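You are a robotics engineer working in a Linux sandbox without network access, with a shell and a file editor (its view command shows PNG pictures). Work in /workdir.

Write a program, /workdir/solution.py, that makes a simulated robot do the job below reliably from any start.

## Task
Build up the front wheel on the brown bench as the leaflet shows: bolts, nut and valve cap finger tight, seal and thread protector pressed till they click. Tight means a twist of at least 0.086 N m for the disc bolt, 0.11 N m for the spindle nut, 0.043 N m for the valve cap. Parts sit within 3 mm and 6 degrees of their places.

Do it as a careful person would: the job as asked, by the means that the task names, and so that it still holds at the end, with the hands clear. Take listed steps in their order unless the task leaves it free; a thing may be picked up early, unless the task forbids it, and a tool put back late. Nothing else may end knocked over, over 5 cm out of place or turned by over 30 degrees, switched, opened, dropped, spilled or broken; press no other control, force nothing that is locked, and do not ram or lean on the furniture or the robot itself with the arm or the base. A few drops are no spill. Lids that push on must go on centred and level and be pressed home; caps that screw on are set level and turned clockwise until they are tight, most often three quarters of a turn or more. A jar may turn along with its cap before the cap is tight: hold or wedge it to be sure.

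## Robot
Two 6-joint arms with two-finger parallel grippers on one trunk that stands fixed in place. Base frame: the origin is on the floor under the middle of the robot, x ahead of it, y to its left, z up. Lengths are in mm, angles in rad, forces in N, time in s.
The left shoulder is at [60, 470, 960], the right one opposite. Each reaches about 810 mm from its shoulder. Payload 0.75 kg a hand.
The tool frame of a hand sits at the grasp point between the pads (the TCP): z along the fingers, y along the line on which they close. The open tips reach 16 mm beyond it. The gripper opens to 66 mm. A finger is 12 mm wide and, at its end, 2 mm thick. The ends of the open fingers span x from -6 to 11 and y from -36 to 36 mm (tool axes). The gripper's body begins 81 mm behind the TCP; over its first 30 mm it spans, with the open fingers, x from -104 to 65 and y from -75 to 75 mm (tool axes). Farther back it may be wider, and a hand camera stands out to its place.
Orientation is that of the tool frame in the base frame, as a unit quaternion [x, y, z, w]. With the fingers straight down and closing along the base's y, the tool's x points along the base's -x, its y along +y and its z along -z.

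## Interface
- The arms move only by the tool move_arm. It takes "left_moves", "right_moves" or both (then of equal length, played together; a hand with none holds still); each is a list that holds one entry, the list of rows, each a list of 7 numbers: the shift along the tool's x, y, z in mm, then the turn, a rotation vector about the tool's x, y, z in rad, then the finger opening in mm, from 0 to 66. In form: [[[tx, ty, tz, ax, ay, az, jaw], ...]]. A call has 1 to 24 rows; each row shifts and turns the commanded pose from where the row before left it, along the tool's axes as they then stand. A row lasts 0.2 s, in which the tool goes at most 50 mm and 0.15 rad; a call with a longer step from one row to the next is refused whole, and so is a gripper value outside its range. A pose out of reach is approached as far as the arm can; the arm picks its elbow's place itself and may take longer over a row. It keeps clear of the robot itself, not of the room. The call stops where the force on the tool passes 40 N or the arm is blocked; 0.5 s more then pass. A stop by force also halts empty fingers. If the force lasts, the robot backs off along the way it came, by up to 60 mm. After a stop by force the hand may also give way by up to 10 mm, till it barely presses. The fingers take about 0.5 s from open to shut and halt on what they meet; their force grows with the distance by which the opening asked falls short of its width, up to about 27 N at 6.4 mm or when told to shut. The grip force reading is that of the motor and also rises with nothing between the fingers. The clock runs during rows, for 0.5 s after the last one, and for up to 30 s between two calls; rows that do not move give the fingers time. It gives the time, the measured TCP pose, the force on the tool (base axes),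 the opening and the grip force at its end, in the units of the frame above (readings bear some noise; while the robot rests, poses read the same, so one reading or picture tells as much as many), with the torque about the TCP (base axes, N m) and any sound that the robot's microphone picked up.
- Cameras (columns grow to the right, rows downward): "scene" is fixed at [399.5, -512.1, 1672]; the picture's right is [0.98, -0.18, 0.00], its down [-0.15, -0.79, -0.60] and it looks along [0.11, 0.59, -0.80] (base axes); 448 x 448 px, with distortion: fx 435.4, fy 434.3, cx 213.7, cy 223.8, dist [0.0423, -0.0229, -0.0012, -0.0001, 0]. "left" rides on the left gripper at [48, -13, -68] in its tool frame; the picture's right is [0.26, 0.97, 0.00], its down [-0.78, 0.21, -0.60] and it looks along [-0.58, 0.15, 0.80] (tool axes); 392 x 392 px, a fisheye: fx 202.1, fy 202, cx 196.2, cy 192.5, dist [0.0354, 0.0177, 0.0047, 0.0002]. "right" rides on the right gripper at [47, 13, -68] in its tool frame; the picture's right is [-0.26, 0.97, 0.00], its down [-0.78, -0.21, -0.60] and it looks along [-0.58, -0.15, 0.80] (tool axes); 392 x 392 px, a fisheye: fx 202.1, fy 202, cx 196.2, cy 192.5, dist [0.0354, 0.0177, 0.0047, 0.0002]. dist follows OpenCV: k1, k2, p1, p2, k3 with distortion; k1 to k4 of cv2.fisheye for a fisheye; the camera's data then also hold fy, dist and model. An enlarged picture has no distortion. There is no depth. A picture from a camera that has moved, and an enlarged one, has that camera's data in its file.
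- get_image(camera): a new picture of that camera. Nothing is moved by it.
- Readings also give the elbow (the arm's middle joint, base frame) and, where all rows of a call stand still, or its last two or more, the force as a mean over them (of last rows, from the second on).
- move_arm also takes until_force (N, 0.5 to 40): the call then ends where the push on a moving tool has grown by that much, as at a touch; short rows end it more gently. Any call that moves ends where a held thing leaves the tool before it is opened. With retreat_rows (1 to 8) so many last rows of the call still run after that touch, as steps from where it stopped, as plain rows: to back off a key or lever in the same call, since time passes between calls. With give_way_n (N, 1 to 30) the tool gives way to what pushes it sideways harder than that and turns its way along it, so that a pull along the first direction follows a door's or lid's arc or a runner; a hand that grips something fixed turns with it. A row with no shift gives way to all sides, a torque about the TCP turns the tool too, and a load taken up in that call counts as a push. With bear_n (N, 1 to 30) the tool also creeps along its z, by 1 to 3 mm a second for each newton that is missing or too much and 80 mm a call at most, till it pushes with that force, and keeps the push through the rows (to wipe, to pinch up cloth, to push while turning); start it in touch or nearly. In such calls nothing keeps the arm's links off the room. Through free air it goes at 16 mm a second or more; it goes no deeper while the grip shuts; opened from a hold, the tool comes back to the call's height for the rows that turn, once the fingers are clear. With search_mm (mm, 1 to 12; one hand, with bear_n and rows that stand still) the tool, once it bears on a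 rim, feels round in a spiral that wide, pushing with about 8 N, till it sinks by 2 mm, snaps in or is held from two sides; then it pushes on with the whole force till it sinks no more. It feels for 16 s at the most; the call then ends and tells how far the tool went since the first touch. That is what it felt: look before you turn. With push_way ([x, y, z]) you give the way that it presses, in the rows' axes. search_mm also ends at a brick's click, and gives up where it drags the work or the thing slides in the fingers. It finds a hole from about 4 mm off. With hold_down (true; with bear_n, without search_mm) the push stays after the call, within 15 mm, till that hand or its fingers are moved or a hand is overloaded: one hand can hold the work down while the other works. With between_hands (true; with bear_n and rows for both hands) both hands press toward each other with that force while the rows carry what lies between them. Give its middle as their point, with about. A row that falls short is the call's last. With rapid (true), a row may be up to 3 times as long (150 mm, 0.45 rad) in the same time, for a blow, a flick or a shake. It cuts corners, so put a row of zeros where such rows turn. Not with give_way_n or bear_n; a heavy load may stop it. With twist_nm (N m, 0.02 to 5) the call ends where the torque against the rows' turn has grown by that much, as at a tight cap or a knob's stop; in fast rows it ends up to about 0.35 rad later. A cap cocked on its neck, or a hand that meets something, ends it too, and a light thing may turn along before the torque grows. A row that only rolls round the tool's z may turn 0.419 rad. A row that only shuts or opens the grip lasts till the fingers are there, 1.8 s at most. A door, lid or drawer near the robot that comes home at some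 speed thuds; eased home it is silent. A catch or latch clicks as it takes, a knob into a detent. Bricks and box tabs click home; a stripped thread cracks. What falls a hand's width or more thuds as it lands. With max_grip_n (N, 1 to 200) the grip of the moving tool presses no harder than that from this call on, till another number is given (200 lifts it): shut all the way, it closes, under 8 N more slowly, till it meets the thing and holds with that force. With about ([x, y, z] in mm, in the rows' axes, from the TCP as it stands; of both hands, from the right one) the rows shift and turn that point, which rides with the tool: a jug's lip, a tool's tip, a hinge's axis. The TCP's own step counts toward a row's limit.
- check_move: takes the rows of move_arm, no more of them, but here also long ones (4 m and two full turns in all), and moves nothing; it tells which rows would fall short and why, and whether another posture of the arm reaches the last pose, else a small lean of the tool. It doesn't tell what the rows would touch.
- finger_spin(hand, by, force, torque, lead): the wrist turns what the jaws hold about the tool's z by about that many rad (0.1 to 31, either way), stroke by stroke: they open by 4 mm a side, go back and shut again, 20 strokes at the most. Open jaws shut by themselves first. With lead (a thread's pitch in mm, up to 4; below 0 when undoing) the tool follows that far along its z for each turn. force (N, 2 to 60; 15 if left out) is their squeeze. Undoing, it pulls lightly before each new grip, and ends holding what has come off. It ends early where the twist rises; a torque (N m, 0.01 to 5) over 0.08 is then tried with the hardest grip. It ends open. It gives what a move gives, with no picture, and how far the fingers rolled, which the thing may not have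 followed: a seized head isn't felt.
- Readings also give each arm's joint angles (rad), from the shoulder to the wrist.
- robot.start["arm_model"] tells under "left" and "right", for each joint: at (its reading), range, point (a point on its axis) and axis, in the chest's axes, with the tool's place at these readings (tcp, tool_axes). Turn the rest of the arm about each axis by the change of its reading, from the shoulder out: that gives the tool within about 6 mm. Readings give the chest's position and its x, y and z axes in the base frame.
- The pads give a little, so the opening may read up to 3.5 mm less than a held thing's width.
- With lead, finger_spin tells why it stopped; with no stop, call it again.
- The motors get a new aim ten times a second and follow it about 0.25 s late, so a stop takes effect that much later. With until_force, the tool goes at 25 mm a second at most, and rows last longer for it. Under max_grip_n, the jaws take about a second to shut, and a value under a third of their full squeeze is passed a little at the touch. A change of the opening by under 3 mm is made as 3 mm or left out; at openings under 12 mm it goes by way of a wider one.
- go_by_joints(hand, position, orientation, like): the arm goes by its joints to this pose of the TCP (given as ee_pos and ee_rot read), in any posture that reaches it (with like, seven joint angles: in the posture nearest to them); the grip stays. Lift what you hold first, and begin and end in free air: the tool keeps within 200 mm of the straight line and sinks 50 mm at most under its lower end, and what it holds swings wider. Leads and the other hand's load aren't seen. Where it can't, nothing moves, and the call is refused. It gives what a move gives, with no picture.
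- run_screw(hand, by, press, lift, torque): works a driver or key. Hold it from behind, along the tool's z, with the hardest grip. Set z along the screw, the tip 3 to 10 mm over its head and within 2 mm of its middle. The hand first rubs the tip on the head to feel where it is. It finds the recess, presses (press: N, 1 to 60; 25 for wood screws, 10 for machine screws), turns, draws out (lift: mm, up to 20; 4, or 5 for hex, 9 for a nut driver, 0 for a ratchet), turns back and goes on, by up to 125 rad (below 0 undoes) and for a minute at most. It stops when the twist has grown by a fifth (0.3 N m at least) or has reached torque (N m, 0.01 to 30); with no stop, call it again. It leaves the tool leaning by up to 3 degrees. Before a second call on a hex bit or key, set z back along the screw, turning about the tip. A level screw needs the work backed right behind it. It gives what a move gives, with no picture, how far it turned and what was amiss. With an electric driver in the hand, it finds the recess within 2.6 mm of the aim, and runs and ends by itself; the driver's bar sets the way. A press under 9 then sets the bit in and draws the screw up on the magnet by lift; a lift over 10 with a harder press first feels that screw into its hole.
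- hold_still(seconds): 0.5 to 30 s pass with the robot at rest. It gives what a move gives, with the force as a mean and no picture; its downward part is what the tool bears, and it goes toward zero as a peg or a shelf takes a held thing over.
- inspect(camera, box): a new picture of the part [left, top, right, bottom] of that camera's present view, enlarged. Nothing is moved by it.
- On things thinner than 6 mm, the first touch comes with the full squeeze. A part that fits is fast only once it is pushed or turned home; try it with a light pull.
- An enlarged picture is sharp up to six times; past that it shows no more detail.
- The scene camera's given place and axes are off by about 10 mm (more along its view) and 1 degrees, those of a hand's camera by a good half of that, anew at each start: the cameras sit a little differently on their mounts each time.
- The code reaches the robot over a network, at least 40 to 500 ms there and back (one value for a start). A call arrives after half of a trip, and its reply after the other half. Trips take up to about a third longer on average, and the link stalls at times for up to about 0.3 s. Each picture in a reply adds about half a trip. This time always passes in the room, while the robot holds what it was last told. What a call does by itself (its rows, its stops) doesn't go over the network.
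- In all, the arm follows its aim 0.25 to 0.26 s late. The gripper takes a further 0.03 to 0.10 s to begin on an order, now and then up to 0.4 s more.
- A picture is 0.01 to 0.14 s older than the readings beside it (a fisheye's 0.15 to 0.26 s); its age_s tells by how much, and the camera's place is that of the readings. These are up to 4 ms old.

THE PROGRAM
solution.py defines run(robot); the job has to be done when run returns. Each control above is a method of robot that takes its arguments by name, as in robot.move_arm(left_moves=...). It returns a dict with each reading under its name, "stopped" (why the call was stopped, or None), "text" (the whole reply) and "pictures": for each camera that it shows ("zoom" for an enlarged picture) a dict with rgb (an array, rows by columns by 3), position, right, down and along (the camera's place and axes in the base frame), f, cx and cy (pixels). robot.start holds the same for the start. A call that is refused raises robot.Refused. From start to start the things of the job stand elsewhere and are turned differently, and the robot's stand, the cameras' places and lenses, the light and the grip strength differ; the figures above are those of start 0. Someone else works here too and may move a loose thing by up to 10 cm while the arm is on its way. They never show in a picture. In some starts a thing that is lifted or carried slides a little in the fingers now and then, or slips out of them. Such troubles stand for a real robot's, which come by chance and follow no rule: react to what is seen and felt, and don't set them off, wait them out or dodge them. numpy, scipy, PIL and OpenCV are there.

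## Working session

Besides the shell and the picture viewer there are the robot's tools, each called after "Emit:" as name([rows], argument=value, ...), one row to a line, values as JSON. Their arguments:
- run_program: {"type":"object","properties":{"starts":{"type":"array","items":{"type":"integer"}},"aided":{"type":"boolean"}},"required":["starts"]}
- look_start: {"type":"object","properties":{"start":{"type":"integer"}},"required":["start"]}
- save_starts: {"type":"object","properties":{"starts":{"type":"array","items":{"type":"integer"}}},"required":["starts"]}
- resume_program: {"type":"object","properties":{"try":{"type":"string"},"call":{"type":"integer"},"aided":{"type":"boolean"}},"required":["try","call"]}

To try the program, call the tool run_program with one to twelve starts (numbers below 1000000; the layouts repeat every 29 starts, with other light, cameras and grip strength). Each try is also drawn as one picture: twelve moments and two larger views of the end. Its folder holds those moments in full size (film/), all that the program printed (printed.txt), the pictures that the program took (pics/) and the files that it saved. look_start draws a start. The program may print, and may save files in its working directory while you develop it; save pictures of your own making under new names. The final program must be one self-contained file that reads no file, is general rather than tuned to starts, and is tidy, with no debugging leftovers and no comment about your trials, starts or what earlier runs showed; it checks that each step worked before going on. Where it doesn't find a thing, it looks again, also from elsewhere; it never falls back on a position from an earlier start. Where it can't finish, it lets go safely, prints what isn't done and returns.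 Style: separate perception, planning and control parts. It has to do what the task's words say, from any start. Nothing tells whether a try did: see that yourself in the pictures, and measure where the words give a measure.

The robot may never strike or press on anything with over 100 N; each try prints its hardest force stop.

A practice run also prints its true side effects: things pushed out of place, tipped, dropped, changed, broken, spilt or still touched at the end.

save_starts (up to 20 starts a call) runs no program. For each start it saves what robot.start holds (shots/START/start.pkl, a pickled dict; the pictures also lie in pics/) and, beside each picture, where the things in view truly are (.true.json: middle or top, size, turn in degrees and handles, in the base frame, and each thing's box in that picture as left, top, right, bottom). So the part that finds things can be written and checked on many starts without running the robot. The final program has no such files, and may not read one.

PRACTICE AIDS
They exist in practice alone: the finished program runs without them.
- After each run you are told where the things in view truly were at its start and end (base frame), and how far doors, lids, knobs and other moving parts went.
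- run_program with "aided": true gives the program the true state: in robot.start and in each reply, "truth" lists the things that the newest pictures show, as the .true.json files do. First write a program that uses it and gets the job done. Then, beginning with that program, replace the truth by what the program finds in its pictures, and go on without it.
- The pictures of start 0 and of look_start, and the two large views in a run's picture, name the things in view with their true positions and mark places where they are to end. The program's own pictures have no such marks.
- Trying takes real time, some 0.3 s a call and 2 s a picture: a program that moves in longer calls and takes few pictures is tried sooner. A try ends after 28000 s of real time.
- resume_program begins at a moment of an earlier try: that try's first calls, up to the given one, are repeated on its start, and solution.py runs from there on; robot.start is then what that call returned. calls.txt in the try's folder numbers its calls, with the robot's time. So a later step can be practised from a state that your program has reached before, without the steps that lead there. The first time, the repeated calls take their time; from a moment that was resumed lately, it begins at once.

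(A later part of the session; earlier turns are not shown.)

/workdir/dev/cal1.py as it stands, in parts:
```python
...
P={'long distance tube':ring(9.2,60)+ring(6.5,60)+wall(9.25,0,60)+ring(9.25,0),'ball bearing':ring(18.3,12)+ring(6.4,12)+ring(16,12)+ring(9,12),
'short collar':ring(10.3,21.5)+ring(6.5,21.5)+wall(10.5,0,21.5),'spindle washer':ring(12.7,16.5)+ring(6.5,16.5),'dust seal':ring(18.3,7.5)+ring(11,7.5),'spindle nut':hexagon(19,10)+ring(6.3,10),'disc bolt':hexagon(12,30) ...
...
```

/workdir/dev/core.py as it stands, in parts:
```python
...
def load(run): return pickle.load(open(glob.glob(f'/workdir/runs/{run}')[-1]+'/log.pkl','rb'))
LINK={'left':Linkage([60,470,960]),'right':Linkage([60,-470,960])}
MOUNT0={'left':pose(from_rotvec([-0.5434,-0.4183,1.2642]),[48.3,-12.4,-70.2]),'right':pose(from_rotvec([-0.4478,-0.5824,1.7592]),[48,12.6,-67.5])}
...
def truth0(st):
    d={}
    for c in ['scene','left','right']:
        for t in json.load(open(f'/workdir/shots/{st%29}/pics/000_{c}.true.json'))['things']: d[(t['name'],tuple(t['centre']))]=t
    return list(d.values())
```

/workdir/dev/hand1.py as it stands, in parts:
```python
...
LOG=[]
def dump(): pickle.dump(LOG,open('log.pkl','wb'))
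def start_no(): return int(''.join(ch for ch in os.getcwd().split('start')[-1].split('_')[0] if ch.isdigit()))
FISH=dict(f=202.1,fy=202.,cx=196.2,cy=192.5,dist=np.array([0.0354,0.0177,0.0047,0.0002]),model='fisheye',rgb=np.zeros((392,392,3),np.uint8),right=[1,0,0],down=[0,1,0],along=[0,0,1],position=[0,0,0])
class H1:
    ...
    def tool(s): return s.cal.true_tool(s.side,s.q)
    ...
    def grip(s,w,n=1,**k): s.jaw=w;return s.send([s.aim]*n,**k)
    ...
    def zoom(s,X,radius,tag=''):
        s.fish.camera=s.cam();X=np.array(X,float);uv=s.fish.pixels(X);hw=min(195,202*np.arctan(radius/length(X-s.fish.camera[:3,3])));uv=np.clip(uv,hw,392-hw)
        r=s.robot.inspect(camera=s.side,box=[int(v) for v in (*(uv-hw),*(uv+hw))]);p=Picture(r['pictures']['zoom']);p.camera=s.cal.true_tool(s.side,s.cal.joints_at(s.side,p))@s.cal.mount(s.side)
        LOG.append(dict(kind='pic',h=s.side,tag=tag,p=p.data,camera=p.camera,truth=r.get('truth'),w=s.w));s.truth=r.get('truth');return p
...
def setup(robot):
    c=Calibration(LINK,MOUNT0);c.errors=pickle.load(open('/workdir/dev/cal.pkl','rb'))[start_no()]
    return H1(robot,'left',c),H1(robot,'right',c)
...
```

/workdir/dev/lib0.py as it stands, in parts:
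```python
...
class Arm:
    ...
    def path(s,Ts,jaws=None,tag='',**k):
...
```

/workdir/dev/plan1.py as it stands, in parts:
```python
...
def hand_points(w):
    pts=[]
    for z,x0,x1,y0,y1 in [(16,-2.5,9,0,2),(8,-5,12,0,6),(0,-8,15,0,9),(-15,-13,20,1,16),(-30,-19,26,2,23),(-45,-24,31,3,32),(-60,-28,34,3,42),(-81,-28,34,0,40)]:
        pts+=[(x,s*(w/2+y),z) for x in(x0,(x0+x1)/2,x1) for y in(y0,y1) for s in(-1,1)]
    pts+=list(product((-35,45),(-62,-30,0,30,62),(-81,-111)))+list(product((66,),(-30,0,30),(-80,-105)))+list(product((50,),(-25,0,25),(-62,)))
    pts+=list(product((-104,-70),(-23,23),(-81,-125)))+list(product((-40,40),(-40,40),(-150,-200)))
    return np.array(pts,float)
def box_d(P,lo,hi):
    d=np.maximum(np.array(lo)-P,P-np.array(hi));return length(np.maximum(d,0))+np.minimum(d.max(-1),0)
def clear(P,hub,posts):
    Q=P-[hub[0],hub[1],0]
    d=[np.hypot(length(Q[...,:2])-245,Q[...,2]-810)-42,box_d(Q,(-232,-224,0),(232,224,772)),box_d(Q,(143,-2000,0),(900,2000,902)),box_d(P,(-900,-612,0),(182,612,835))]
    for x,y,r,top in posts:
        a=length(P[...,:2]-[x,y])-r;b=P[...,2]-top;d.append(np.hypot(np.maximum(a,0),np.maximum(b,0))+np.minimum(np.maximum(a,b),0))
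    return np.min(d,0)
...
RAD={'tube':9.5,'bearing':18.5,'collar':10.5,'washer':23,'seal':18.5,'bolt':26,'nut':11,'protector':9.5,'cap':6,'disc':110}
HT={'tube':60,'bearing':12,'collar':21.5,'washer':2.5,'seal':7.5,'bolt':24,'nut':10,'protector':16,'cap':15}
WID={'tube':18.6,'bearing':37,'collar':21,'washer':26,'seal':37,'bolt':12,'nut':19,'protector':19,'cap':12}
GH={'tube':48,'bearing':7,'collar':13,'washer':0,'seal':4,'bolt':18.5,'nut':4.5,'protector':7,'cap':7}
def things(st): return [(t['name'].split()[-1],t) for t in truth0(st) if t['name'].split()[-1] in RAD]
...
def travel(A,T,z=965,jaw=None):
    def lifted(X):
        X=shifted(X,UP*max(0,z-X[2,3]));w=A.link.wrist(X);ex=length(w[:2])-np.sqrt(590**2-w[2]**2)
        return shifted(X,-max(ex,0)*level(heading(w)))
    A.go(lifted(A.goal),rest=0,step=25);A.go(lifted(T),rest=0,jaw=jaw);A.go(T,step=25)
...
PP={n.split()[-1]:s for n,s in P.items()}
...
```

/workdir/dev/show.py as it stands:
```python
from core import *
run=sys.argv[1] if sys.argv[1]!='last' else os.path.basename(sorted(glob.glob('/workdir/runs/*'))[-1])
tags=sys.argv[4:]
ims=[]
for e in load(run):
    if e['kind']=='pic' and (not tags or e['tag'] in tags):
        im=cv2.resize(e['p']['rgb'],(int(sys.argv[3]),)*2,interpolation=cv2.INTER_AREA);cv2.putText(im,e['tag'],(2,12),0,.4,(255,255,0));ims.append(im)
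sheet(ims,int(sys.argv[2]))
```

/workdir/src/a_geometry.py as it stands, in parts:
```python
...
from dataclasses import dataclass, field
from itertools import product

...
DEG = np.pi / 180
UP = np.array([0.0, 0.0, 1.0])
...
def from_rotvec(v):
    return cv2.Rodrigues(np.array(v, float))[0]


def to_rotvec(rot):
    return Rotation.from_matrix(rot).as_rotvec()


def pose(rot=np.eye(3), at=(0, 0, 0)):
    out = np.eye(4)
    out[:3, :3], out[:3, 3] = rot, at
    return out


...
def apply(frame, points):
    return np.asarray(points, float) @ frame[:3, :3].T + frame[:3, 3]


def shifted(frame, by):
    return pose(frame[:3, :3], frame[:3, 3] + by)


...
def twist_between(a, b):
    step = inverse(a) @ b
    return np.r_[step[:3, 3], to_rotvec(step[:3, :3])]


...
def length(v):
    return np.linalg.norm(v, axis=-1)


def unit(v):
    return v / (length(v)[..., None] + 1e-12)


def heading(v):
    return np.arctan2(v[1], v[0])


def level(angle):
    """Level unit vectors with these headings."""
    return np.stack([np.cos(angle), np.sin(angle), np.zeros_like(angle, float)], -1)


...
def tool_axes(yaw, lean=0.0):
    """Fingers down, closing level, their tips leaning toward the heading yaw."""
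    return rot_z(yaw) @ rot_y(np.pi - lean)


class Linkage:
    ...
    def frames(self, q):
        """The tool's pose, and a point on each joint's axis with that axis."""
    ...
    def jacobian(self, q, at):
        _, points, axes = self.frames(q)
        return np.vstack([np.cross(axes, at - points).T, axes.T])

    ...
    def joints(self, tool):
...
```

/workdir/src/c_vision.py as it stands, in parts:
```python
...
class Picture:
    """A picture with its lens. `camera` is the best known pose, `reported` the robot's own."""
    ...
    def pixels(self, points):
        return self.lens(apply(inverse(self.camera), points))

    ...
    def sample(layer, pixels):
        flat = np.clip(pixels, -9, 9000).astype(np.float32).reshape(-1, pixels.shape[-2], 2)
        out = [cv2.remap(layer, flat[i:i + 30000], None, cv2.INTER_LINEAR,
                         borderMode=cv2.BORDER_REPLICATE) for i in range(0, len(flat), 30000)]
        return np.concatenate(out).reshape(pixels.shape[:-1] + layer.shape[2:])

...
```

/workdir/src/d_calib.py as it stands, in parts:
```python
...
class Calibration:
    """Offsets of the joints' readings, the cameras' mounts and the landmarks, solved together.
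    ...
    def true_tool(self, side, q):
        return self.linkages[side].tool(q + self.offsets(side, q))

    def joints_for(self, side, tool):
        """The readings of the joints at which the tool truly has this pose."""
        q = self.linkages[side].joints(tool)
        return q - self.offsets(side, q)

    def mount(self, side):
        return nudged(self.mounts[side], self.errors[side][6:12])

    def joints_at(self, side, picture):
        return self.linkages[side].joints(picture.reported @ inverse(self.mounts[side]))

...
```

```bash
cd /workdir/dev && python3 show.py last 8 175 over at open after f4 f12 f28
```

```text
(no output)
```

View /tmp/m.png

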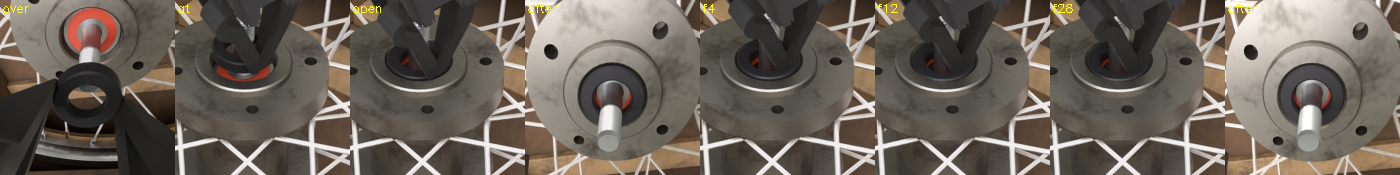

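```bash
cd /workdir/dev; tail -1 ../runs/022_start8/calls.txt; cat >> plan1.py <<'E'
def view_pose(A,X,yaw,lean,dist,off=18*DEG):
    R=tool_axes(yaw,lean);m=A.cal.mount(A.side)[:3,3];d=unit(np.array([-np.sin(off),-m[1]/130,np.cos(off)]))
    return pose(R,np.array(X,float)-R@(m+d*dist))
def ortho(p,X,half,n=400):
    g=np.linspace(-half,half,n);P=np.stack(np.meshgrid(g,-g,[0]),-1)[:,:,0]+X
    return p.sample(p.rgb,p.pixels(P))
def pics(run,*tags):
    out=[]
    for e in load(run):
        if e['kind']=='pic' and e['tag'] in tags and 'camera' in e: p=Picture(e['p']);p.camera=e['camera'];out.append(p)
    return out
E
cat > ../solution.py <<'E'
import sys; sys.path.insert(0,'/workdir/dev')
from plan1 import *
def run(robot):
    L,R=setup(robot)
    for tag,X,rad,views in (('valve',[395,216,865],25,[(-40,20,130),(-40,50,130),(10,35,130),(-90,35,130)]),('cap',[245,95,750],22,[(-85,0,140),(-100,20,120)]),('prot',[256,509,750],22,[(80,0,140),(90,30,120)]),('disc',[373,676,759],130,[(33,20,200),(70,25,150),(0,10,150)])):
        for yaw,lean,d in views:
            travel(L,view_pose(L,X,yaw*DEG,lean*DEG,d),z=920,jaw=66);L.grip(66,2);L.zoom(X,rad,tag)
    print([t for t in L.truth if 'disc' in t['name'] or 'wheel' in t['name']][:2])
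    dump()
E
```

```text
307 422.9 s inspect
```

Emit:
resume_program(try="022_start8", call=306, aided=true)

```text
start 8: the program ran to its end; ended at 495 s after 56 calls; force stops 0; side effects: none; picture: runs/023_start8/film.png
truly, at the start (base frame, mm): long distance tube middle [300.0, -269.0, 770.0], turned 74.0 degrees; ball bearing middle [439.0, -153.0, 746.0], turned 160.0 degrees; brake disc middle [373.0, 676.0, 758.0], turned -84.0 degrees; short collar middle [355.0, -80.0, 751.0], turned 10.0 degrees; spindle washer middle [302.0, -63.0, 755.0], turned -100.0 degrees; dust seal middle [308.0, -161.0, 744.0], turned -71.0 degrees; disc bolt middle [287.0, -224.0, 758.0], turned -89.0 degrees; disc bolt middle [327.0, -224.0, 758.0], turned -89.0 degrees; disc bolt middle [367.0, -223.0, 758.0], turned -89.0 degrees; disc bolt middle [407.0, -222.0, 758.0], turned -89.0 degrees; spindle nut middle [360.0, -39.0, 745.0], turned -104.0 degrees; thread protector middle [256.0, 509.0, 748.0], turned -107.0 degrees; valve cap middle [245.0, 95.0, 748.0], turned -94.0 degrees; washer peg middle [302.0, -63.0, 749.0], turned -100.0 degrees; bench wheel middle [555.0, 230.0, 826.0], turned -90.0 degrees; bolt block middle [347.0, -223.0, 750.0], turned -89.0 degrees
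truly, at the end (base frame, mm): brake disc middle [373.0, 676.0, 758.0], turned -84.0 degrees; short collar middle [355.0, -80.0, 751.0], turned 10.0 degrees; spindle washer middle [302.0, -63.0, 755.0], turned -100.0 degrees; dust seal middle [555.0, 230.0, 866.0], turned -56.0 degrees; disc bolt middle [287.0, -224.0, 758.0], turned -89.0 degrees; disc bolt middle [327.0, -224.0, 758.0], turned -89.0 degrees; disc bolt middle [367.0, -223.0, 758.0], turned -89.0 degrees; disc bolt middle [407.0, -222.0, 758.0], turned -89.0 degrees; spindle nut middle [360.0, -39.0, 745.0], turned -104.0 degrees; thread protector middle [256.0, 509.0, 748.0], turned -107.0 degrees; valve cap middle [245.0, 95.0, 748.0], turned -94.0 degrees; bolt block middle [347.0, -223.0, 750.0], turned -89.0 degrees; red plug middle [426.0, -378.0, 746.0], turned -90.0 degrees; red lead middle [329.0, -400.0, 743.0]; red plug middle [426.0, -424.0, 746.0], turned -90.0 degrees; green plug middle [426.0, -476.0, 746.0], turned -90.0 degrees
  >>  431.1 ["left hand out of reach, approached as far as the arm can: row 6 (row 6: the arm can't take that pose from this posture; short by 3.0 mm and 0.087 rad)"]
  >>  436.6 ["left hand out of reach, approached as far as the arm can: row 1 (row 1: the arm can't take that pose from this posture; short by 2.0 mm and 0.087 rad)"]
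  >>  437.5 ["left hand out of reach, approached as far as the arm can: row 1 (row 1: the arm can't take that pose from this posture; short by 4.0 mm and 0.0 rad)"]
  >>  451.1 ["left hand out of reach, approached as far as the arm can: row 3 (row 3: the arm would meet the robot's body; short by 9.0 mm and 0.0 rad)"]
  >>  464.2 ['left hand out of reach, approached as far as the arm can: row 8 (row 8: joint 6 at its end (1 is at the shoulder); short by 17.0 mm and 0.105 rad)']
  >>  465.1 ['left hand out of reach, approached as far as the arm can: row 1 (row 1: joint 6 at its end (1 is at the shoulder); short by 13.0 mm and 0.105 rad)']
  >>  466.8 ['left hand out of reach, approached as far as the arm can: row 5 (row 5: joint 6 at its end (1 is at the shoulder); short by 13.0 mm and 0.017 rad)']
  >>  478.6 ['left hand out of reach, approached as far as the arm can: row 2 (row 2: joint 6 at its end (1 is at the shoulder); short by 13.0 mm and 0.07 rad)']
  >>  492.0 ['left hand out of reach, approached as far as the arm can: row 7 (row 7: joint 6 at its end (1 is at the shoulder); short by 1.0 mm and 0.052 rad)']
[{'name': 'brake disc', 'centre': [373.0, 676.0, 758.0], 'size': [220.0, 220.0, 4.0], 'yaw': -84.0, 'tilt': 0, 'foot_top_z': [756.0, 759.0]}, {'name': 'disc bolt', 'centre': [287.0, -224.0, 758.0], 'size': [16.0, 16.0, 24.0], 'yaw': -89.0, 'tilt': 0, 'foot_top_z': [746.0, 770.0]}]
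```

```bash
cd /workdir/dev && python3 - <<'E'
from plan1 import *
r='023_start8'
a=[cv2.resize(p.rgb,(170,170),interpolation=cv2.INTER_AREA) for p in pics(r,'valve','cap','prot')]
b=[ortho(p,[373,676,759.5],115,453) for p in pics(r,'disc')]
Image.fromarray(np.vstack([np.hstack(a)[:,:1359],np.hstack(b)])).save('/tmp/m.png')
E
```

```text
(no output)
```

View /tmp/m.png

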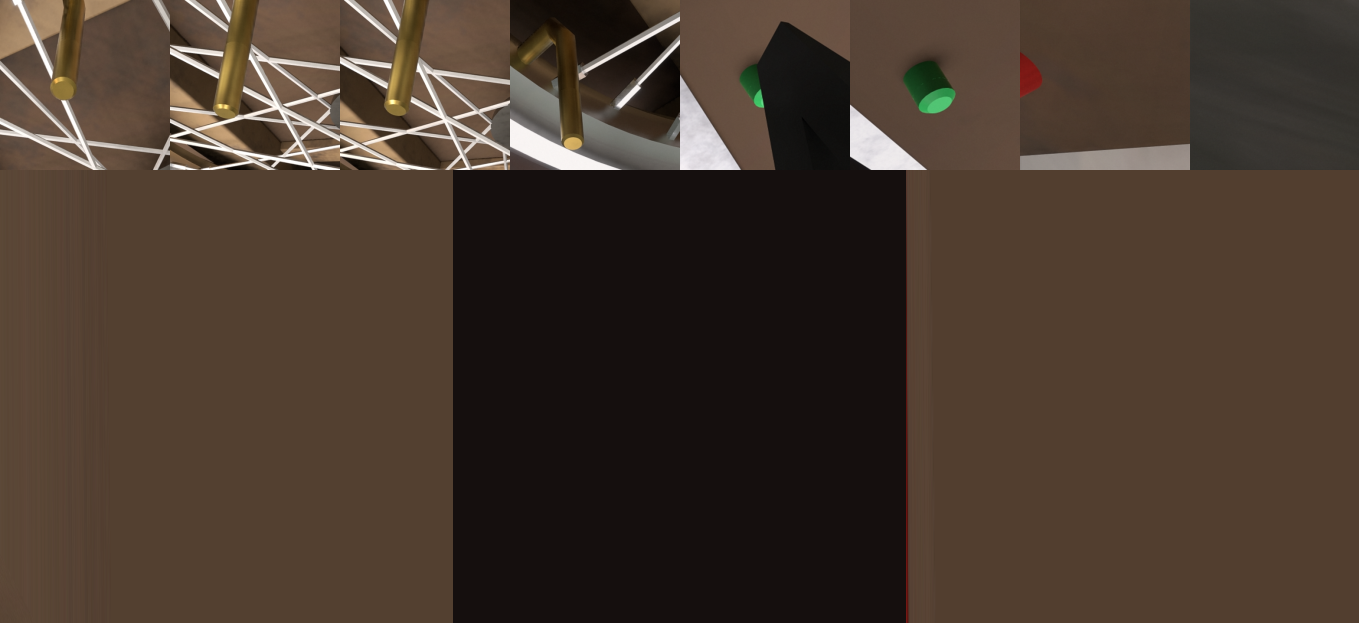

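```bash
cd /workdir/dev && python3 - <<'E'
from plan1 import *
s=pickle.load(open('/workdir/shots/8/start.pkl','rb'))
m=s['arm_model']
for h in('left','right'):
    print(h,m[h].keys() if isinstance(m[h],dict) else None)
    for j in m[h]['joints'] if 'joints' in m[h] else m[h]: print(j)
for e in load('023_start8'):
    if e['kind']=='move' and abs(e['r']['time_s']-451.1)<1.5:
        print({k:v for k,v in e['r'].items() if not k.startswith(('left_','right_','chest','text','truth'))}.keys());T=LINK['left'].tool(LINK['left'].joints(e['cmd']));P=apply(T,hand_points(66));d=box_d(P,(-900,-612,0),(182,612,835));print(d.min(),P[d.argmin()],hand_points(66)[d.argmin()])
import collections
rel=collections.defaultdict(list)
for st in range(29):
    t=truth0(st);w=[x for x in t if x['name']=='bench wheel']
    if not w: continue
    w=np.array(w[0]['centre'][:2])
    print(st,w.astype(int),{x['name'].split()[-1]:[int(v) for v in x['centre'][:2]] for x in t if x['name'].split()[-1] in('cap','protector','disc','block')})
E
```

```text
left dict_keys(['at', 'range', 'point', 'axis', 'slides', 'tcp', 'tool_axes'])
at
range
point
axis
slides
tcp
tool_axes
right dict_keys(['at', 'range', 'point', 'axis', 'slides', 'tcp', 'tool_axes'])
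at
range
point
axis
slides
tcp
tool_axes
dict_keys(['stopped', 'time_s', "left joints allow a turn about the tool's z of"])
73.07129734886102 [208.44  84.04 903.12] [  9. -35.  16.]
dict_keys(['stopped', 'time_s', 'left hand out of reach, approached as far as the arm can', "left joints allow a turn about the tool's z of"])
4.606398962189246 [186.61 100.53 834.12] [ 26. -56. -30.]
dict_keys(['stopped', 'time_s', "left joints allow a turn about the tool's z of"])
4.606398962189246 [186.61 100.53 834.12] [ 26. -56. -30.]
1 [555 180] {'disc': [430, 626], 'protector': [270, 391], 'cap': [260, 23], 'block': [352, -261]}
7 [555 230] {'disc': [417, 686], 'protector': [314, 484], 'cap': [262, 48], 'block': [318, -209]}
8 [555 230] {'disc': [373, 676], 'protector': [256, 509], 'cap': [245, 95], 'block': [347, -223]}
9 [605 330] {'disc': [486, 771], 'cap': [295, 196], 'block': [379, -103]}
13 [605 130] {'disc': [489, 551], 'protector': [335, 426], 'cap': [302, 5], 'block': [437, -299]}
18 [605 180] {'disc': [479, 630], 'cap': [319, -9], 'block': [402, -274]}
22 [555 230] {'disc': [439, 676], 'protector': [260, 489], 'cap': [263, 16], 'block': [366, -190]}
23 [555 230] {'disc': [399, 668], 'protector': [293, 480], 'cap': [267, 56], 'block': [368, -212]}
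26 [555 230] {'disc': [372, 677], 'protector': [283, 369], 'cap': [260, 196], 'block': [404, -226]}
```

```bash
cd /workdir/dev && python3 - <<'E'
from plan1 import *
s=pickle.load(open('/workdir/shots/8/start.pkl','rb'))
m=s['arm_model']
for h in('left','right'): print(m[h]['range'])
H={}
for ks,h in (((0,10),(705,180)),((17,27),(705,230)),((3,),(655,130)),((16,),(655,180)),((13,),(605,130)),((15,24,28),(655,230)),((4,),(655,280)),((11,12,18),(605,180)),((2,14,20),(605,230)),((5,19),(605,280)),((9,),(605,330)),((1,),(555,180)),((21,),(555,280)),((6,7,8,22,23,25,26),(555,230))):
    for k in ks:H[k]=h
open('core.py','a').write(f'\nHUBS={H}\n')
for st in range(29):
    t=truth0(st);w=np.array(H[st])
    print(st,w,' '.join(f"{x['name'].split()[-1][:4]}{tuple(int(v) for v in x['centre'][:2]-w)}".replace(' ','') for x in t if x['name'].split()[-1] in('cap','protector','disc','block','tube','bearing','seal','collar','nut','washer')))
E
```

```text
[[-3.05433, 3.05433], [-1.81514, 1.22173], [0.0, 0.0], [0.03491, 3.10669], [-3.05433, 3.05433], [-1.8326, 2.19911], [-3.05433, 3.05433]]
[[-3.05433, 3.05433], [-1.81514, 1.22173], [0.0, 0.0], [0.03491, 3.10669], [-3.05433, 3.05433], [-1.8326, 2.19911], [-3.05433, 3.05433]]
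0 [705 180] tube(-100,-396) bear(-148,-341) disc(-96,421) coll(-290,-420) wash(-298,-289) seal(-238,-337) nut(-292,-228) prot(-296,284) cap(-293,-191) bloc(-169,-460)
1 [555 180] tube(27,-382) bear(-162,-343) disc(-125,446) coll(-323,-277) wash(-275,-290) seal(-237,-342) nut(-255,-93) prot(-285,211) cap(-295,-157) bloc(-203,-441)
2 [605 230] tube(-305,-422) bear(-8,-404) disc(-51,453) coll(-321,-254) wash(-266,-300) seal(-280,-360) nut(-150,-324) cap(-284,-204) bloc(-190,-441)
3 [655 130] tube(-312,-385) bear(-168,-321) disc(-180,450) coll(-269,-451) wash(-291,-299) seal(-243,-374) nut(-230,-291) prot(-232,266) cap(-301,-117)
4 [655 280] tube(-30,-354) bear(-154,-357) disc(-211,422) coll(-301,-425) wash(-222,-296) seal(-249,-370) nut(-157,-265) prot(-279,238) cap(-296,-115) bloc(-195,-430)
5 [605 280] tube(-156,-373) bear(-96,-457) disc(-142,429) coll(-52,-404) wash(-294,-243) seal(-283,-330) nut(-203,-312) prot(-252,125) cap(-303,-143) bloc(-232,-440)
6 [555 230] tube(-85,-453) bear(-135,-389) disc(-203,437) coll(65,-438) wash(-295,-289) seal(-150,-317) nut(-200,-298) prot(-282,120) cap(-290,-55) bloc(-240,-455)
7 [555 230] tube(108,-400) bear(-102,-334) disc(-138,456) coll(-187,-324) wash(-266,-302) seal(-240,-361) nut(-281,-223) prot(-241,254) cap(-293,-182) bloc(-237,-439)
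8 [555 230] tube(-255,-499) bear(-116,-383) disc(-182,446) coll(-200,-310) wash(-253,-293) seal(-247,-391) nut(-195,-269) prot(-299,279) cap(-310,-135) bloc(-208,-453)
9 [605 330] tube(-31,-474) bear(-89,-379) disc(-119,441) coll(-48,-434) wash(-191,-350) seal(-293,-331) nut(-236,-124) cap(-310,-134) bloc(-226,-433)
10 [705 180] tube(-278,-451) bear(-177,-337) disc(-75,460) coll(-318,-372) wash(-296,-258) seal(-267,-347) nut(-282,-107) cap(-167,-290) bloc(-152,-423)
11 [605 180] tube(30,-395) bear(-313,-459) disc(-84,448) coll(-308,-394) wash(-194,-302) seal(-252,-329) nut(-277,-207) prot(-270,161) cap(-296,-156) bloc(-190,-451)
12 [605 180] tube(52,-388) bear(-108,-362) disc(-99,445) coll(-315,39) wash(-176,-354) seal(-292,-345) nut(-244,-90) prot(-266,154) cap(-285,-170) bloc(-161,-469)
13 [605 130] tube(66,-419) bear(-96,-353) disc(-116,421) coll(-313,-67) wash(-285,-294) seal(-194,-328) nut(-252,-123) prot(-270,296) cap(-303,-125) bloc(-168,-429)
14 [605 230] tube(-65,-401) bear(14,-354) disc(-63,441) coll(-317,-66) wash(-298,-231) seal(-255,-387) nut(-166,-347) prot(-246,321) cap(-201,-289) bloc(-201,-455)
15 [655 230] tube(-269,-478) bear(22,-319) disc(-100,415) coll(-8,-443) wash(-296,-251) seal(-268,-396) nut(-164,-295) prot(-286,298) cap(-303,-105) bloc(-133,-400)
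16 [655 180] tube(-298,-485) bear(-19,-415) disc(-126,438) coll(-136,-373) wash(-299,-244) seal(-290,-342) nut(-143,-281) prot(-285,198) cap(-221,-285) bloc(-187,-432)
17 [705 230] tube(-11,-414) bear(-315,-385) disc(-184,449) coll(-320,-166) wash(-201,-361) seal(-256,-374) nut(-168,-303) prot(-227,263) cap(-293,-92) bloc(-172,-439)
18 [605 180] tube(95,-360) bear(-30,-379) disc(-126,450) coll(-294,-374) wash(-245,-292) seal(-184,-348) nut(-176,-258) cap(-286,-189) bloc(-203,-454)
19 [605 280] tube(-37,-422) bear(44,-383) disc(-139,432) coll(-204,-348) wash(-242,-297) seal(-283,-356) nut(-250,-91) prot(-301,195) cap(-290,-111) bloc(-222,-445)
20 [605 230] tube(-209,-350) bear(-19,-347) disc(-130,426) coll(-309,-363) wash(-155,-350) seal(-257,-344) nut(-222,-286) prot(-282,163) cap(-291,-131) bloc(-165,-444)
21 [555 280] tube(81,-359) bear(-71,-346) disc(-76,438) coll(-244,-433) wash(-193,-291) seal(-278,-324) nut(-232,-118) prot(-300,251) cap(-293,-172) bloc(-126,-431)
22 [555 230] tube(5,-370) bear(-64,-319) disc(-116,446) coll(-297,-459) wash(-281,-304) seal(-148,-353) nut(-267,-96) prot(-295,259) cap(-292,-214) bloc(-189,-420)
23 [555 230] tube(49,-375) bear(-307,-405) disc(-156,438) coll(-17,-335) wash(-295,-232) seal(-242,-339) nut(-181,-280) prot(-262,250) cap(-288,-174) bloc(-187,-442)
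24 [655 230] tube(-312,-389) bear(-66,-367) disc(-137,425) coll(-91,-488) wash(-291,-320) seal(-258,-376) nut(-214,-323) prot(-209,277) cap(-300,-57) bloc(-195,-430)
25 [555 230] tube(-68,-381) bear(-151,-365) disc(-162,440) coll(29,-347) wash(-293,-226) seal(-281,-333) nut(-288,-96) prot(-231,277) cap(-306,-159) bloc(-179,-422)
26 [555 230] tube(-138,-359) bear(-291,-431) disc(-183,447) coll(-174,-314) wash(-275,-290) seal(-213,-378) nut(-269,-228) prot(-272,139) cap(-295,-34) bloc(-151,-456)
27 [705 230] tube(-212,-475) bear(-46,-369) disc(-142,457) coll(-143,-333) wash(-203,-309) seal(-283,-354) nut(-205,-110) cap(-291,-137) bloc(-196,-423)
28 [655 230] tube(-207,-342) bear(-41,-382) disc(-96,458) coll(-162,-328) wash(-295,-283) seal(-279,-346) nut(-168,-266) prot(-219,278) cap(-293,-138) bloc(-195,-430)
```

```bash
cd /workdir && cat > src/b_parts.py <<'E'
# =====================================================================================
# The workplace and the kit (heights over the floor; all else is measured from the spindle)
# =====================================================================================

BENCH, FLANGE, SPIGOT, SPINDLE_TOP = 740.0, 865.0, 869.0, 910.0
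BOLT_HOLES = np.array([(28, -28, 0), (28, 28, 0), (-28, -28, 0), (-28, 28, 0)], float)
DISC_THICKNESS = 3.5
DISC_TOP = FLANGE + DISC_THICKNESS

# Points of the hand, in the tool's frame.
TIP = np.array([3.4, 0.0, 15.4])      # between the middles of the fingertips
TOE = np.array([8.2, 0.0, 16.3])      # between those of their corners that a lean brings lowest


E
cat > src/f_plan.py <<'E'
# =====================================================================================
# Planning: postures and routes that keep clear of the room
# =====================================================================================

JOINT_LOW = np.array([-3.0, -1.7, 0.33, -2.3, 0.2, -2.9])
JOINT_HIGH = np.array([3.0, 1.19, 2.9, 2.3, 2.1, 2.9])


def hand_points(opening):
    """Points on the hand's skin, in the tool's frame; the fingertips come first."""
    points = []
    for z, back, front, inner, outer in [(16, -2, 8.6, 0, 2), (8, -5, 11.5, 0.5, 5.5),
                                         (0, -8, 14.5, 1, 9), (-8, -10.5, 17.5, 1, 12.5),
                                         (-16, -13, 20, 1, 16), (-30, -19, 26, 2, 23),
                                         (-45, -24, 31, 3, 32), (-60, -28, 34, 3, 42),
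                                         (-81, -28, 34, 0, 42)]:
        points += [(x, side * (opening / 2 + y), z) for x in (back, (back + front) / 2, front)
                   for y in (inner, outer) for side in (-1, 1)]
    points += product((-35, 45), (-56, -28, 0, 28, 56), (-81, -111))
    points += product((66,), (-30, 0, 30), (-80, -105))
    points += product((50,), (-25, 0, 25), (-62,))
    points += product((-104, -70), (-23, 0, 23), (-81, -125))
    points += product((-35, 35), (-35, 35), (-150, -200))
    return np.array(points, float)


def box_gap(points, low, high):
    out = np.maximum(np.array(low) - points, points - np.array(high))
    return length(np.maximum(out, 0)) + np.minimum(out.max(-1), 0)


def post_gap(points, x, y, radius, top):
    out = np.stack([length(points[..., :2] - [x, y]) - radius, points[..., 2] - top], -1)
    return length(np.maximum(out, 0)) + np.minimum(out.max(-1), 0)


def hand_pose(place, yaw, lean, point=TOE):
    """The tool's pose that brings a point of the hand to this place."""
    axes = tool_axes(yaw, lean)
    return pose(axes, np.asarray(place, float) - axes @ point)


def poses_between(a, b, count):
    turn = to_rotvec(a[:3, :3].T @ b[:3, :3])
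    start, way = apply(a, TIP), apply(b, TIP) - apply(a, TIP)
    steps = [(a[:3, :3] @ from_rotvec(turn * t), t) for t in np.arange(1, count + 1) / count]
    return [pose(axes, start + way * t - axes @ TIP) for axes, t in steps]


class Room:
    """What the arms have to keep clear of. Loose things are lists of upright posts."""

    def __init__(self):
        self.hub = None
        self.posts = {}

    def gap(self, points, ignore=()):
        """Distance from each point to the nearest obstacle."""
        gaps = [box_gap(points, (-900, -612, 0), (184, 612, 837))]
        if "bench" not in ignore:
            gaps.append(points[..., 2] - BENCH)
        if self.hub is None:
            return np.minimum(gaps[0], box_gap(points, (250, -900, 0), (2000, 900, SPINDLE_TOP)))
        own = points - [self.hub[0], self.hub[1], 0]
        radius = length(own[..., :2])
        gaps += [np.hypot(radius - 245, own[..., 2] - 810) - 41,                # tyre
                 post_gap(own, 0, 0, 215, 835),                                 # rim and spokes
                 box_gap(own, (-232, -224, 0), (232, 224, 771)),                # wheel stand
                 box_gap(own, (143, -2000, 0), (900, 2000, 902)),               # shelf
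                 box_gap(own, (150, -330, 0), (900, 330, 1200)),                # leaflet
                 box_gap(own, (-2000, 565, 0), (900, 2000, 2000)),              # wall
                 box_gap(own, (-340, -2000, 0), (900, -560, 765))]              # the next bench
        gaps += [post_gap(points, *post) for name, posts in self.posts.items()
                 if name not in ignore for post in posts]
        return np.min(gaps, 0)


class Planner:
    """Finds the postures and routes of one arm."""

    def __init__(self, linkage, room):
        self.linkage, self.room = linkage, room

    def bearing_of(self, place):
        return heading(np.asarray(place) - self.linkage.shoulder)

    def reaches(self, tool):
        q = self.linkage.joints(tool)
        return bool(np.all(q > JOINT_LOW) and np.all(q < JOINT_HIGH))

    def strain(self, tool):
        """Grows as the arm nears its full stretch, or the wrist is straight or wound up."""
        q = self.linkage.joints(tool)
        return (4 * max(0, 0.75 - q[2]) + 6 * max(0, 0.5 - q[4]) + 0.4 * abs(q[3])
                + 0.4 * abs(q[5]))

    def clearance(self, tool, opening, ignore=(), load=()):
        """The least distance of the hand, its load and the forearm from the room."""
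        skin = np.vstack([hand_points(opening), np.reshape(load, (-1, 3))])
        _, points, _ = self.linkage.frames(self.linkage.joints(tool))
        gaps = self.room.gap(np.vstack([apply(tool, skin), np.linspace(points[2], points[3], 5)]),
                             ignore)
        return min(gaps[:-5].min(), gaps[-5:].min() - 40)

    def lifted(self, tool, by):
        """The pose that much higher, drawn in as far as the arm's reach demands."""
        tool = shifted(tool, by * UP)
        wrist = self.linkage.wrist(tool)
        excess = length(wrist[:2]) - np.sqrt(max(595 ** 2 - wrist[2] ** 2, 0))
        return shifted(tool, -max(excess, 0) * level(heading(wrist)))

    def swing(self, a, b, step):
        """Postures from one pose to another with every joint moving evenly."""
        qa, qb = self.linkage.joints(a), self.linkage.joints(b)
        marks = [self.linkage.tool(q) for q in np.linspace(qa, qb, 5)]
        hops = [twist_between(*pair) for pair in zip(marks, marks[1:])]
        count = 4 * max(max(length(hop[:3]) / step, length(hop[3:]) / 0.11) for hop in hops)
        count = int(max(count, np.abs(qb - qa).max() / 0.15)) + 1
        return [self.linkage.tool(q) for q in np.linspace(qa, qb, count + 1)[1:]]

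    def route(self, start, goal, opening, load=(), step=35):
        """Poses that lead up, across and down, no higher than it takes to keep clear."""
        def least_gap(path):
            return min(self.clearance(tool, opening, load=load) for tool in path)

        def leg(a, b):
            return poses_between(a, b, int(np.ceil(length(b[:3, 3] - a[:3, 3]) / (0.6 * step))))

        best = -np.inf, self.swing(start, goal, step)
        for height in np.arange(min(start[2, 3], goal[2, 3]), 1120, 25):
            above = [self.lifted(tool, height - tool[2, 3]) if height > tool[2, 3] + 1 else tool
                     for tool in (start, goal)]
            up, down = leg(start, above[0]), leg(goal, above[1])
            up, down = ([end] + list(takewhile(self.reaches, way))
                        for end, way in ((start, up), (goal, down)))
            across = self.swing(up[-1], down[-1], step)
            gap = least_gap([up[-1]] + across)
            if gap > best[0] + 1:
                best = gap, up[1:] + across + down[-2::-1]
            if gap > 28:
                break
        return best[1]


E
sed -i 's/^from itertools import product/from itertools import product, takewhile/' src/a_geometry.py
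cat > src/g_arm.py <<'E'
# =====================================================================================
# Control: one soft arm
# =====================================================================================

class Arm:
    """Moves one hand to true poses, allowing for its joints' friction, sag and give."""
    PLAY = np.array([2.5, 11, 6, 3, 4, 5]) * 1e-3       # rad by which friction holds a joint back
    GIVE = np.array([14.5, 4.1, 3.2, 19, 11, 90]) * 1e-3    # rad to the N m
    OPEN = 66.0

    def __init__(self, robot, side, calibration, planner):
        self.robot, self.side, self.calibration, self.planner = robot, side, calibration, planner
        self.linkage = planner.linkage
        self.jaw, self.load, self.sounds = self.OPEN, (), []
        self.lag, self.way, self.push = np.zeros(6), np.zeros(6), np.zeros(3)
        self.read(robot.start)
        self.aim, self.goal = self.linkage.tool(self.joints), self.tool

    def read(self, reply):
        def reading(name):
            return np.array(reply[f"{self.side}_{name}"], float)

        axes = Rotation.from_quat(reading("ee_rot")).as_matrix()
        self.joints = self.linkage.joints(pose(axes, reading("ee_pos")))
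        self.force, self.torque = reading("wrist_force"), reading("wrist_torque")
        self.width = float(reading("gripper_width"))
        if reply.get("heard"):
            self.sounds.append(str(reply["heard"]))
        return reply

    @property
    def tool(self):
        return self.calibration.true_tool(self.side, self.joints)

    def at(self, point=TOE):
        return apply(self.tool, point)

    def send(self, aims, jaws=None, **options):
        """Plays commanded poses as rows; tells why that was stopped, or None."""
        rows, before = [], self.aim
        for aim, jaw in zip(aims, jaws or [self.jaw] * len(aims)):
            hop = twist_between(before, aim)
            count = int(max(length(hop[:3]) / 45, length(hop[3:]) / 0.14)) + 1
            for step in poses_between(before, aim, count):
                rows.append((step, [float(v) for v in (*twist_between(before, step), jaw)]))
                before = step
        for first in range(0, len(rows), 24):
            batch = rows[first:first + 24]
            moves = {f"{self.side}_moves": [[row for _, row in batch]]}
            reply = self.read(self.robot.move_arm(**moves, **options))
            self.aim, self.jaw = batch[-1][0], batch[-1][1][6]
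            if reply["stopped"] or "out of reach" in reply["text"] or "bear_n" in options:
                self.rest()
            if reply["stopped"] or "out of reach" in reply["text"]:
                return reply["stopped"] or "out of reach"
        return None

    def rest(self):
        """Takes the present pose as the commanded one, which a stop leaves unknown."""
        self.aim = self.linkage.tool(self.joints + self.lag)
        quaternion = Rotation.from_matrix(self.aim[:3, :3]).as_quat()
        try:
            self.read(self.robot.go_by_joints(hand=self.side, position=self.aim[:3, 3].tolist(),
                                              orientation=quaternion.tolist()))
        except self.robot.Refused:
            self.aim = self.linkage.tool(self.joints)
        self.goal, self.way, self.push = self.tool, np.zeros(6), np.zeros(3)

    def aims_for(self, tools, pushes, point=TOE):
        """The commands under which the tool passes these poses and presses with these forces."""
        aims, before = [], self.joints
        for tool, push in zip(tools, pushes):
            q = self.calibration.joints_for(self.side, tool)
            self.way = np.clip(self.way + (q - before) / 0.004, -1, 1)
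            levers = self.linkage.jacobian(q, apply(self.linkage.tool(q), point))[:3] / 1000
            aims.append(self.linkage.tool(q + self.lag + self.PLAY * self.way
                                          + self.GIVE * (push @ levers)))
            before, self.goal, self.push = q, tool, np.array(push, float)
        return aims

    def follow(self, tools, push=(0, 0, 0), point=TOE, **options):
        """Goes through the poses, a row for each, while the push changes by 5 N a row."""
        change = np.array(push, float) - self.push
        rise = int(np.ceil(length(change) / 5))
        tools = list(tools) + [tools[-1]] * max(0, rise - len(tools))
        pushes = [self.push + change * min(1, (i + 1) / max(rise, 1)) for i in range(len(tools))]
        return self.send(self.aims_for(tools, pushes, point), **options)

    def move(self, tool, step=12.0, **options):
        """Goes straight, by so many mm a row."""
        hop = twist_between(self.goal, tool)
        count = int(max(length(hop[:3]) / step, length(hop[3:]) / 0.08)) + 1
        return self.follow(poses_between(self.goal, tool, count), **options)

    def shift(self, by, **options):
        return self.move(shifted(self.goal, by), **options)

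    def travel(self, tool, step=35.0):
        """Goes there round what is in the way."""
        return self.follow(self.planner.route(self.goal, tool, max(self.jaw, self.width),
                                              self.load, step))

    def settle(self, tool, point=TOE, side=0.7, height=1.2, tries=12):
        """Corrects the command, in free air, till the point is that near to its place."""
        for attempt in range(tries):
            self.way *= attempt == 0
            if self.move(tool):
                return False
            miss = self.at(point) - apply(tool, point)
            if (length(miss[:2]) < side and abs(miss[2]) < height
                    and length(twist_between(self.tool, tool)[3:]) < 1 * DEG):
                return True
            self.learn(max(0.25, 0.8 / (1 + 0.6 * attempt)))
        return False

    def learn(self, gain):
        miss = self.calibration.joints_for(self.side, self.goal) - self.joints
        self.lag += gain * np.clip(miss, -0.04, 0.04)

    def grip(self, opening, **options):
        self.send([self.aim], [float(np.clip(opening, 0, self.OPEN))], **options)
        return self.width

    def wait(self, seconds=0.5):
        self.read(self.robot.hold_still(seconds=seconds))


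E
cat > dev/hand2.py <<'E'
from core import *
from hand1 import LOG,dump,start_no,FISH,scene,tr
from plan1 import things,RAD,WID,GH,HT,PP,ortho,pics,view_pose
class A2(Arm):
    fish=Picture(FISH)
    def read(s,r):
        if s.side+'_ee_pos' not in r: r=s.robot.hold_still(seconds=.5)
        super().read(r);s.r=r
        if hasattr(s,'aim'):
            LOG.append(dict(kind='move',h=s.side,tag='',tool=s.tool,lag=s.lag.copy(),r={k:v for k,v in r.items() if k!='pictures'}))
            extra={k:v for k,v in r.items() if not k.startswith(('left_','right_','chest','left joints','right joints')) and k not in('text','pictures','time_s','truth','stops so far') and v is not None}
            if extra: print('  >>',r['time_s'],list(dict.fromkeys(str(v)[:130] if k in(v,'stopped') else f'{k}: {v}'[:200] for k,v in extra.items())))
        return r
    @property
    def cal(s): return s.calibration
    def zoom(s,X,radius,tag=''):
        c=s.cal;s.fish.camera=s.tool@c.mount(s.side);X=np.array(X,float);uv=s.fish.pixels(X);hw=min(195,202*np.arctan(radius/length(X-s.fish.camera[:3,3])));uv=np.clip(uv,hw,392-hw)
        r=s.robot.inspect(camera=s.side,box=[int(v) for v in (*(uv-hw),*(uv+hw))]);p=Picture(r['pictures']['zoom']);p.camera=c.true_tool(s.side,c.joints_at(s.side,p))@c.mount(s.side)
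        LOG.append(dict(kind='pic',h=s.side,tag=tag,p=p.data,camera=p.camera,truth=r.get('truth'),w=s.width));s.truth=r.get('truth');return p
def setup(robot,gone=()):
    st=start_no();c=Calibration(LINK,MOUNT0);c.errors=pickle.load(open('/workdir/dev/cal.pkl','rb'))[st]
    room=Room();room.hub=hub=np.r_[HUBS[st%29],865.]
    for i,(n,t) in enumerate(things(st)):
        if n not in gone: room.posts.setdefault(n,[]).append((*t['centre'][:2],RAD[n],t['foot_top_z'][1]))
    room.posts['hub']=[(*hub[:2],50,869),(*hub[:2],6,910),(hub[0]-160,hub[1]-14,6,868)]
    return [A2(robot,h,c,Planner(LINK[h],room)) for h in('left','right')]+[room,hub]
def lastrun(): return os.path.basename(sorted(glob.glob('/workdir/runs/*'))[-1])
E
cat > solution.py <<'E'
import sys; sys.path.insert(0,'/workdir/dev')
from hand2 import *
def run(robot):
    L,R,room,hub=setup(robot,['tube','bearing','seal'])
    T=hand_pose(hub+[-10,150,-30],0,10*DEG);L.jaw=0;L.travel(shifted(T,80*UP))
    for tag,X,rad,views in (('valve',[395,216,865],35,[(-40,5,130),(-40,25,110),(10,30,130),(-90,35,130)]),('cap',[245,95,750],22,[(-85,10,180),(-100,20,150)]),('prot',[256,509,750],22,[(60,0,180),(90,20,150)]),('disc',[373,676,759],130,[(33,15,220),(70,25,170),(0,10,170)])):
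        for yaw,lean,d in views:
            T=view_pose(L,X,yaw*DEG,lean*DEG,d);print(tag,L.planner.reaches(T),L.planner.clearance(T,66),L.linkage.joints(T))
            if L.planner.reaches(T): L.jaw=66;L.travel(T);L.wait();L.zoom(X,rad,tag)
    dump()
E
```

```text
(no output)
```

Emit:
resume_program(try="022_start8", call=306)

```text
start 8: the program ran to its end; ended at 485 s after 35 calls; force stops 0; side effects: none; picture: runs/024_start8/film.png
truly, at the start (base frame, mm): long distance tube middle [300.0, -269.0, 770.0], turned 74.0 degrees; ball bearing middle [439.0, -153.0, 746.0], turned 160.0 degrees; brake disc middle [373.0, 676.0, 758.0], turned -84.0 degrees; short collar middle [355.0, -80.0, 751.0], turned 10.0 degrees; spindle washer middle [302.0, -63.0, 755.0], turned -100.0 degrees; dust seal middle [308.0, -161.0, 744.0], turned -71.0 degrees; disc bolt middle [287.0, -224.0, 758.0], turned -89.0 degrees; disc bolt middle [327.0, -224.0, 758.0], turned -89.0 degrees; disc bolt middle [367.0, -223.0, 758.0], turned -89.0 degrees; disc bolt middle [407.0, -222.0, 758.0], turned -89.0 degrees; spindle nut middle [360.0, -39.0, 745.0], turned -104.0 degrees; thread protector middle [256.0, 509.0, 748.0], turned -107.0 degrees; valve cap middle [245.0, 95.0, 748.0], turned -94.0 degrees; washer peg middle [302.0, -63.0, 749.0], turned -100.0 degrees; bench wheel middle [555.0, 230.0, 826.0], turned -90.0 degrees; bolt block middle [347.0, -223.0, 750.0], turned -89.0 degrees
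truly, at the end (base frame, mm): ball bearing middle [555.0, 230.0, 856.0], turned -78.0 degrees; brake disc middle [373.0, 676.0, 758.0], turned -84.0 degrees; short collar middle [355.0, -80.0, 751.0], turned 10.0 degrees; spindle washer middle [302.0, -63.0, 755.0], turned -100.0 degrees; dust seal middle [555.0, 230.0, 866.0], turned -56.0 degrees; disc bolt middle [287.0, -224.0, 758.0], turned -89.0 degrees; disc bolt middle [327.0, -224.0, 758.0], turned -89.0 degrees; disc bolt middle [367.0, -223.0, 758.0], turned -89.0 degrees; disc bolt middle [407.0, -222.0, 758.0], turned -89.0 degrees; spindle nut middle [360.0, -39.0, 745.0], turned -104.0 degrees; thread protector middle [256.0, 509.0, 748.0], turned -107.0 degrees; valve cap middle [245.0, 95.0, 748.0], turned -94.0 degrees; disc rest middle [373.0, 676.0, 748.0], turned 6.0 degrees; bolt block middle [347.0, -223.0, 750.0], turned -89.0 degrees; red plug middle [426.0, -378.0, 746.0], turned -90.0 degrees; red lead middle [329.0, -400.0, 743.0]
valve True 38.43427045839261 [-0.65  0.29  1.7  -0.    1.07  0.05]
valve True 28.68023656103613 [-0.63  0.13  2.04 -0.06  0.54  0.11]
valve True 38.42651129480103 [-0.87  0.15  1.99  0.63  0.83 -1.44]
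valve True 38.38549119159946 [-0.36  0.18  1.99 -0.76  0.89  1.68]
cap True 10.656907896101547 [-1.08  0.28  1.99 -0.1   0.71  0.48]
cap True -8.0269658453159 [-0.99  0.33  2.07 -0.49  0.53  1.16]
prot True 33.15373343756807 [ 0.18 -0.18  2.59  0.    0.73 -0.86]
prot True 12.880557939057285 [-0.2  -0.02  2.64  0.56  0.68 -2.24]
disc True 82.97050630005856 [ 0.54 -0.05  2.29  0.01  0.63 -0.04]
disc True 59.26066488772801 [ 0.33  0.15  2.3   0.72  0.52 -1.49]
disc True 48.9578417396732 [ 0.64  0.19  2.13 -0.16  0.69  0.76]
```

```bash
cd /workdir/dev && python3 - <<'E'
from hand2 import *
r=lastrun()
a=[cv2.resize(p.rgb,(170,170),interpolation=cv2.INTER_AREA) for p in pics(r,'valve','cap','prot')];a+=[a[0]*0]*(8-len(a))
b=[ortho(p,[373,676,759.5],115,453) for p in pics(r,'disc')];b+=[b[0]*0]*(3-len(b))
Image.fromarray(np.vstack([np.hstack(a)[:,:1359],np.hstack(b)])).save('/tmp/m.png')
E
```

```text
(no output)
```

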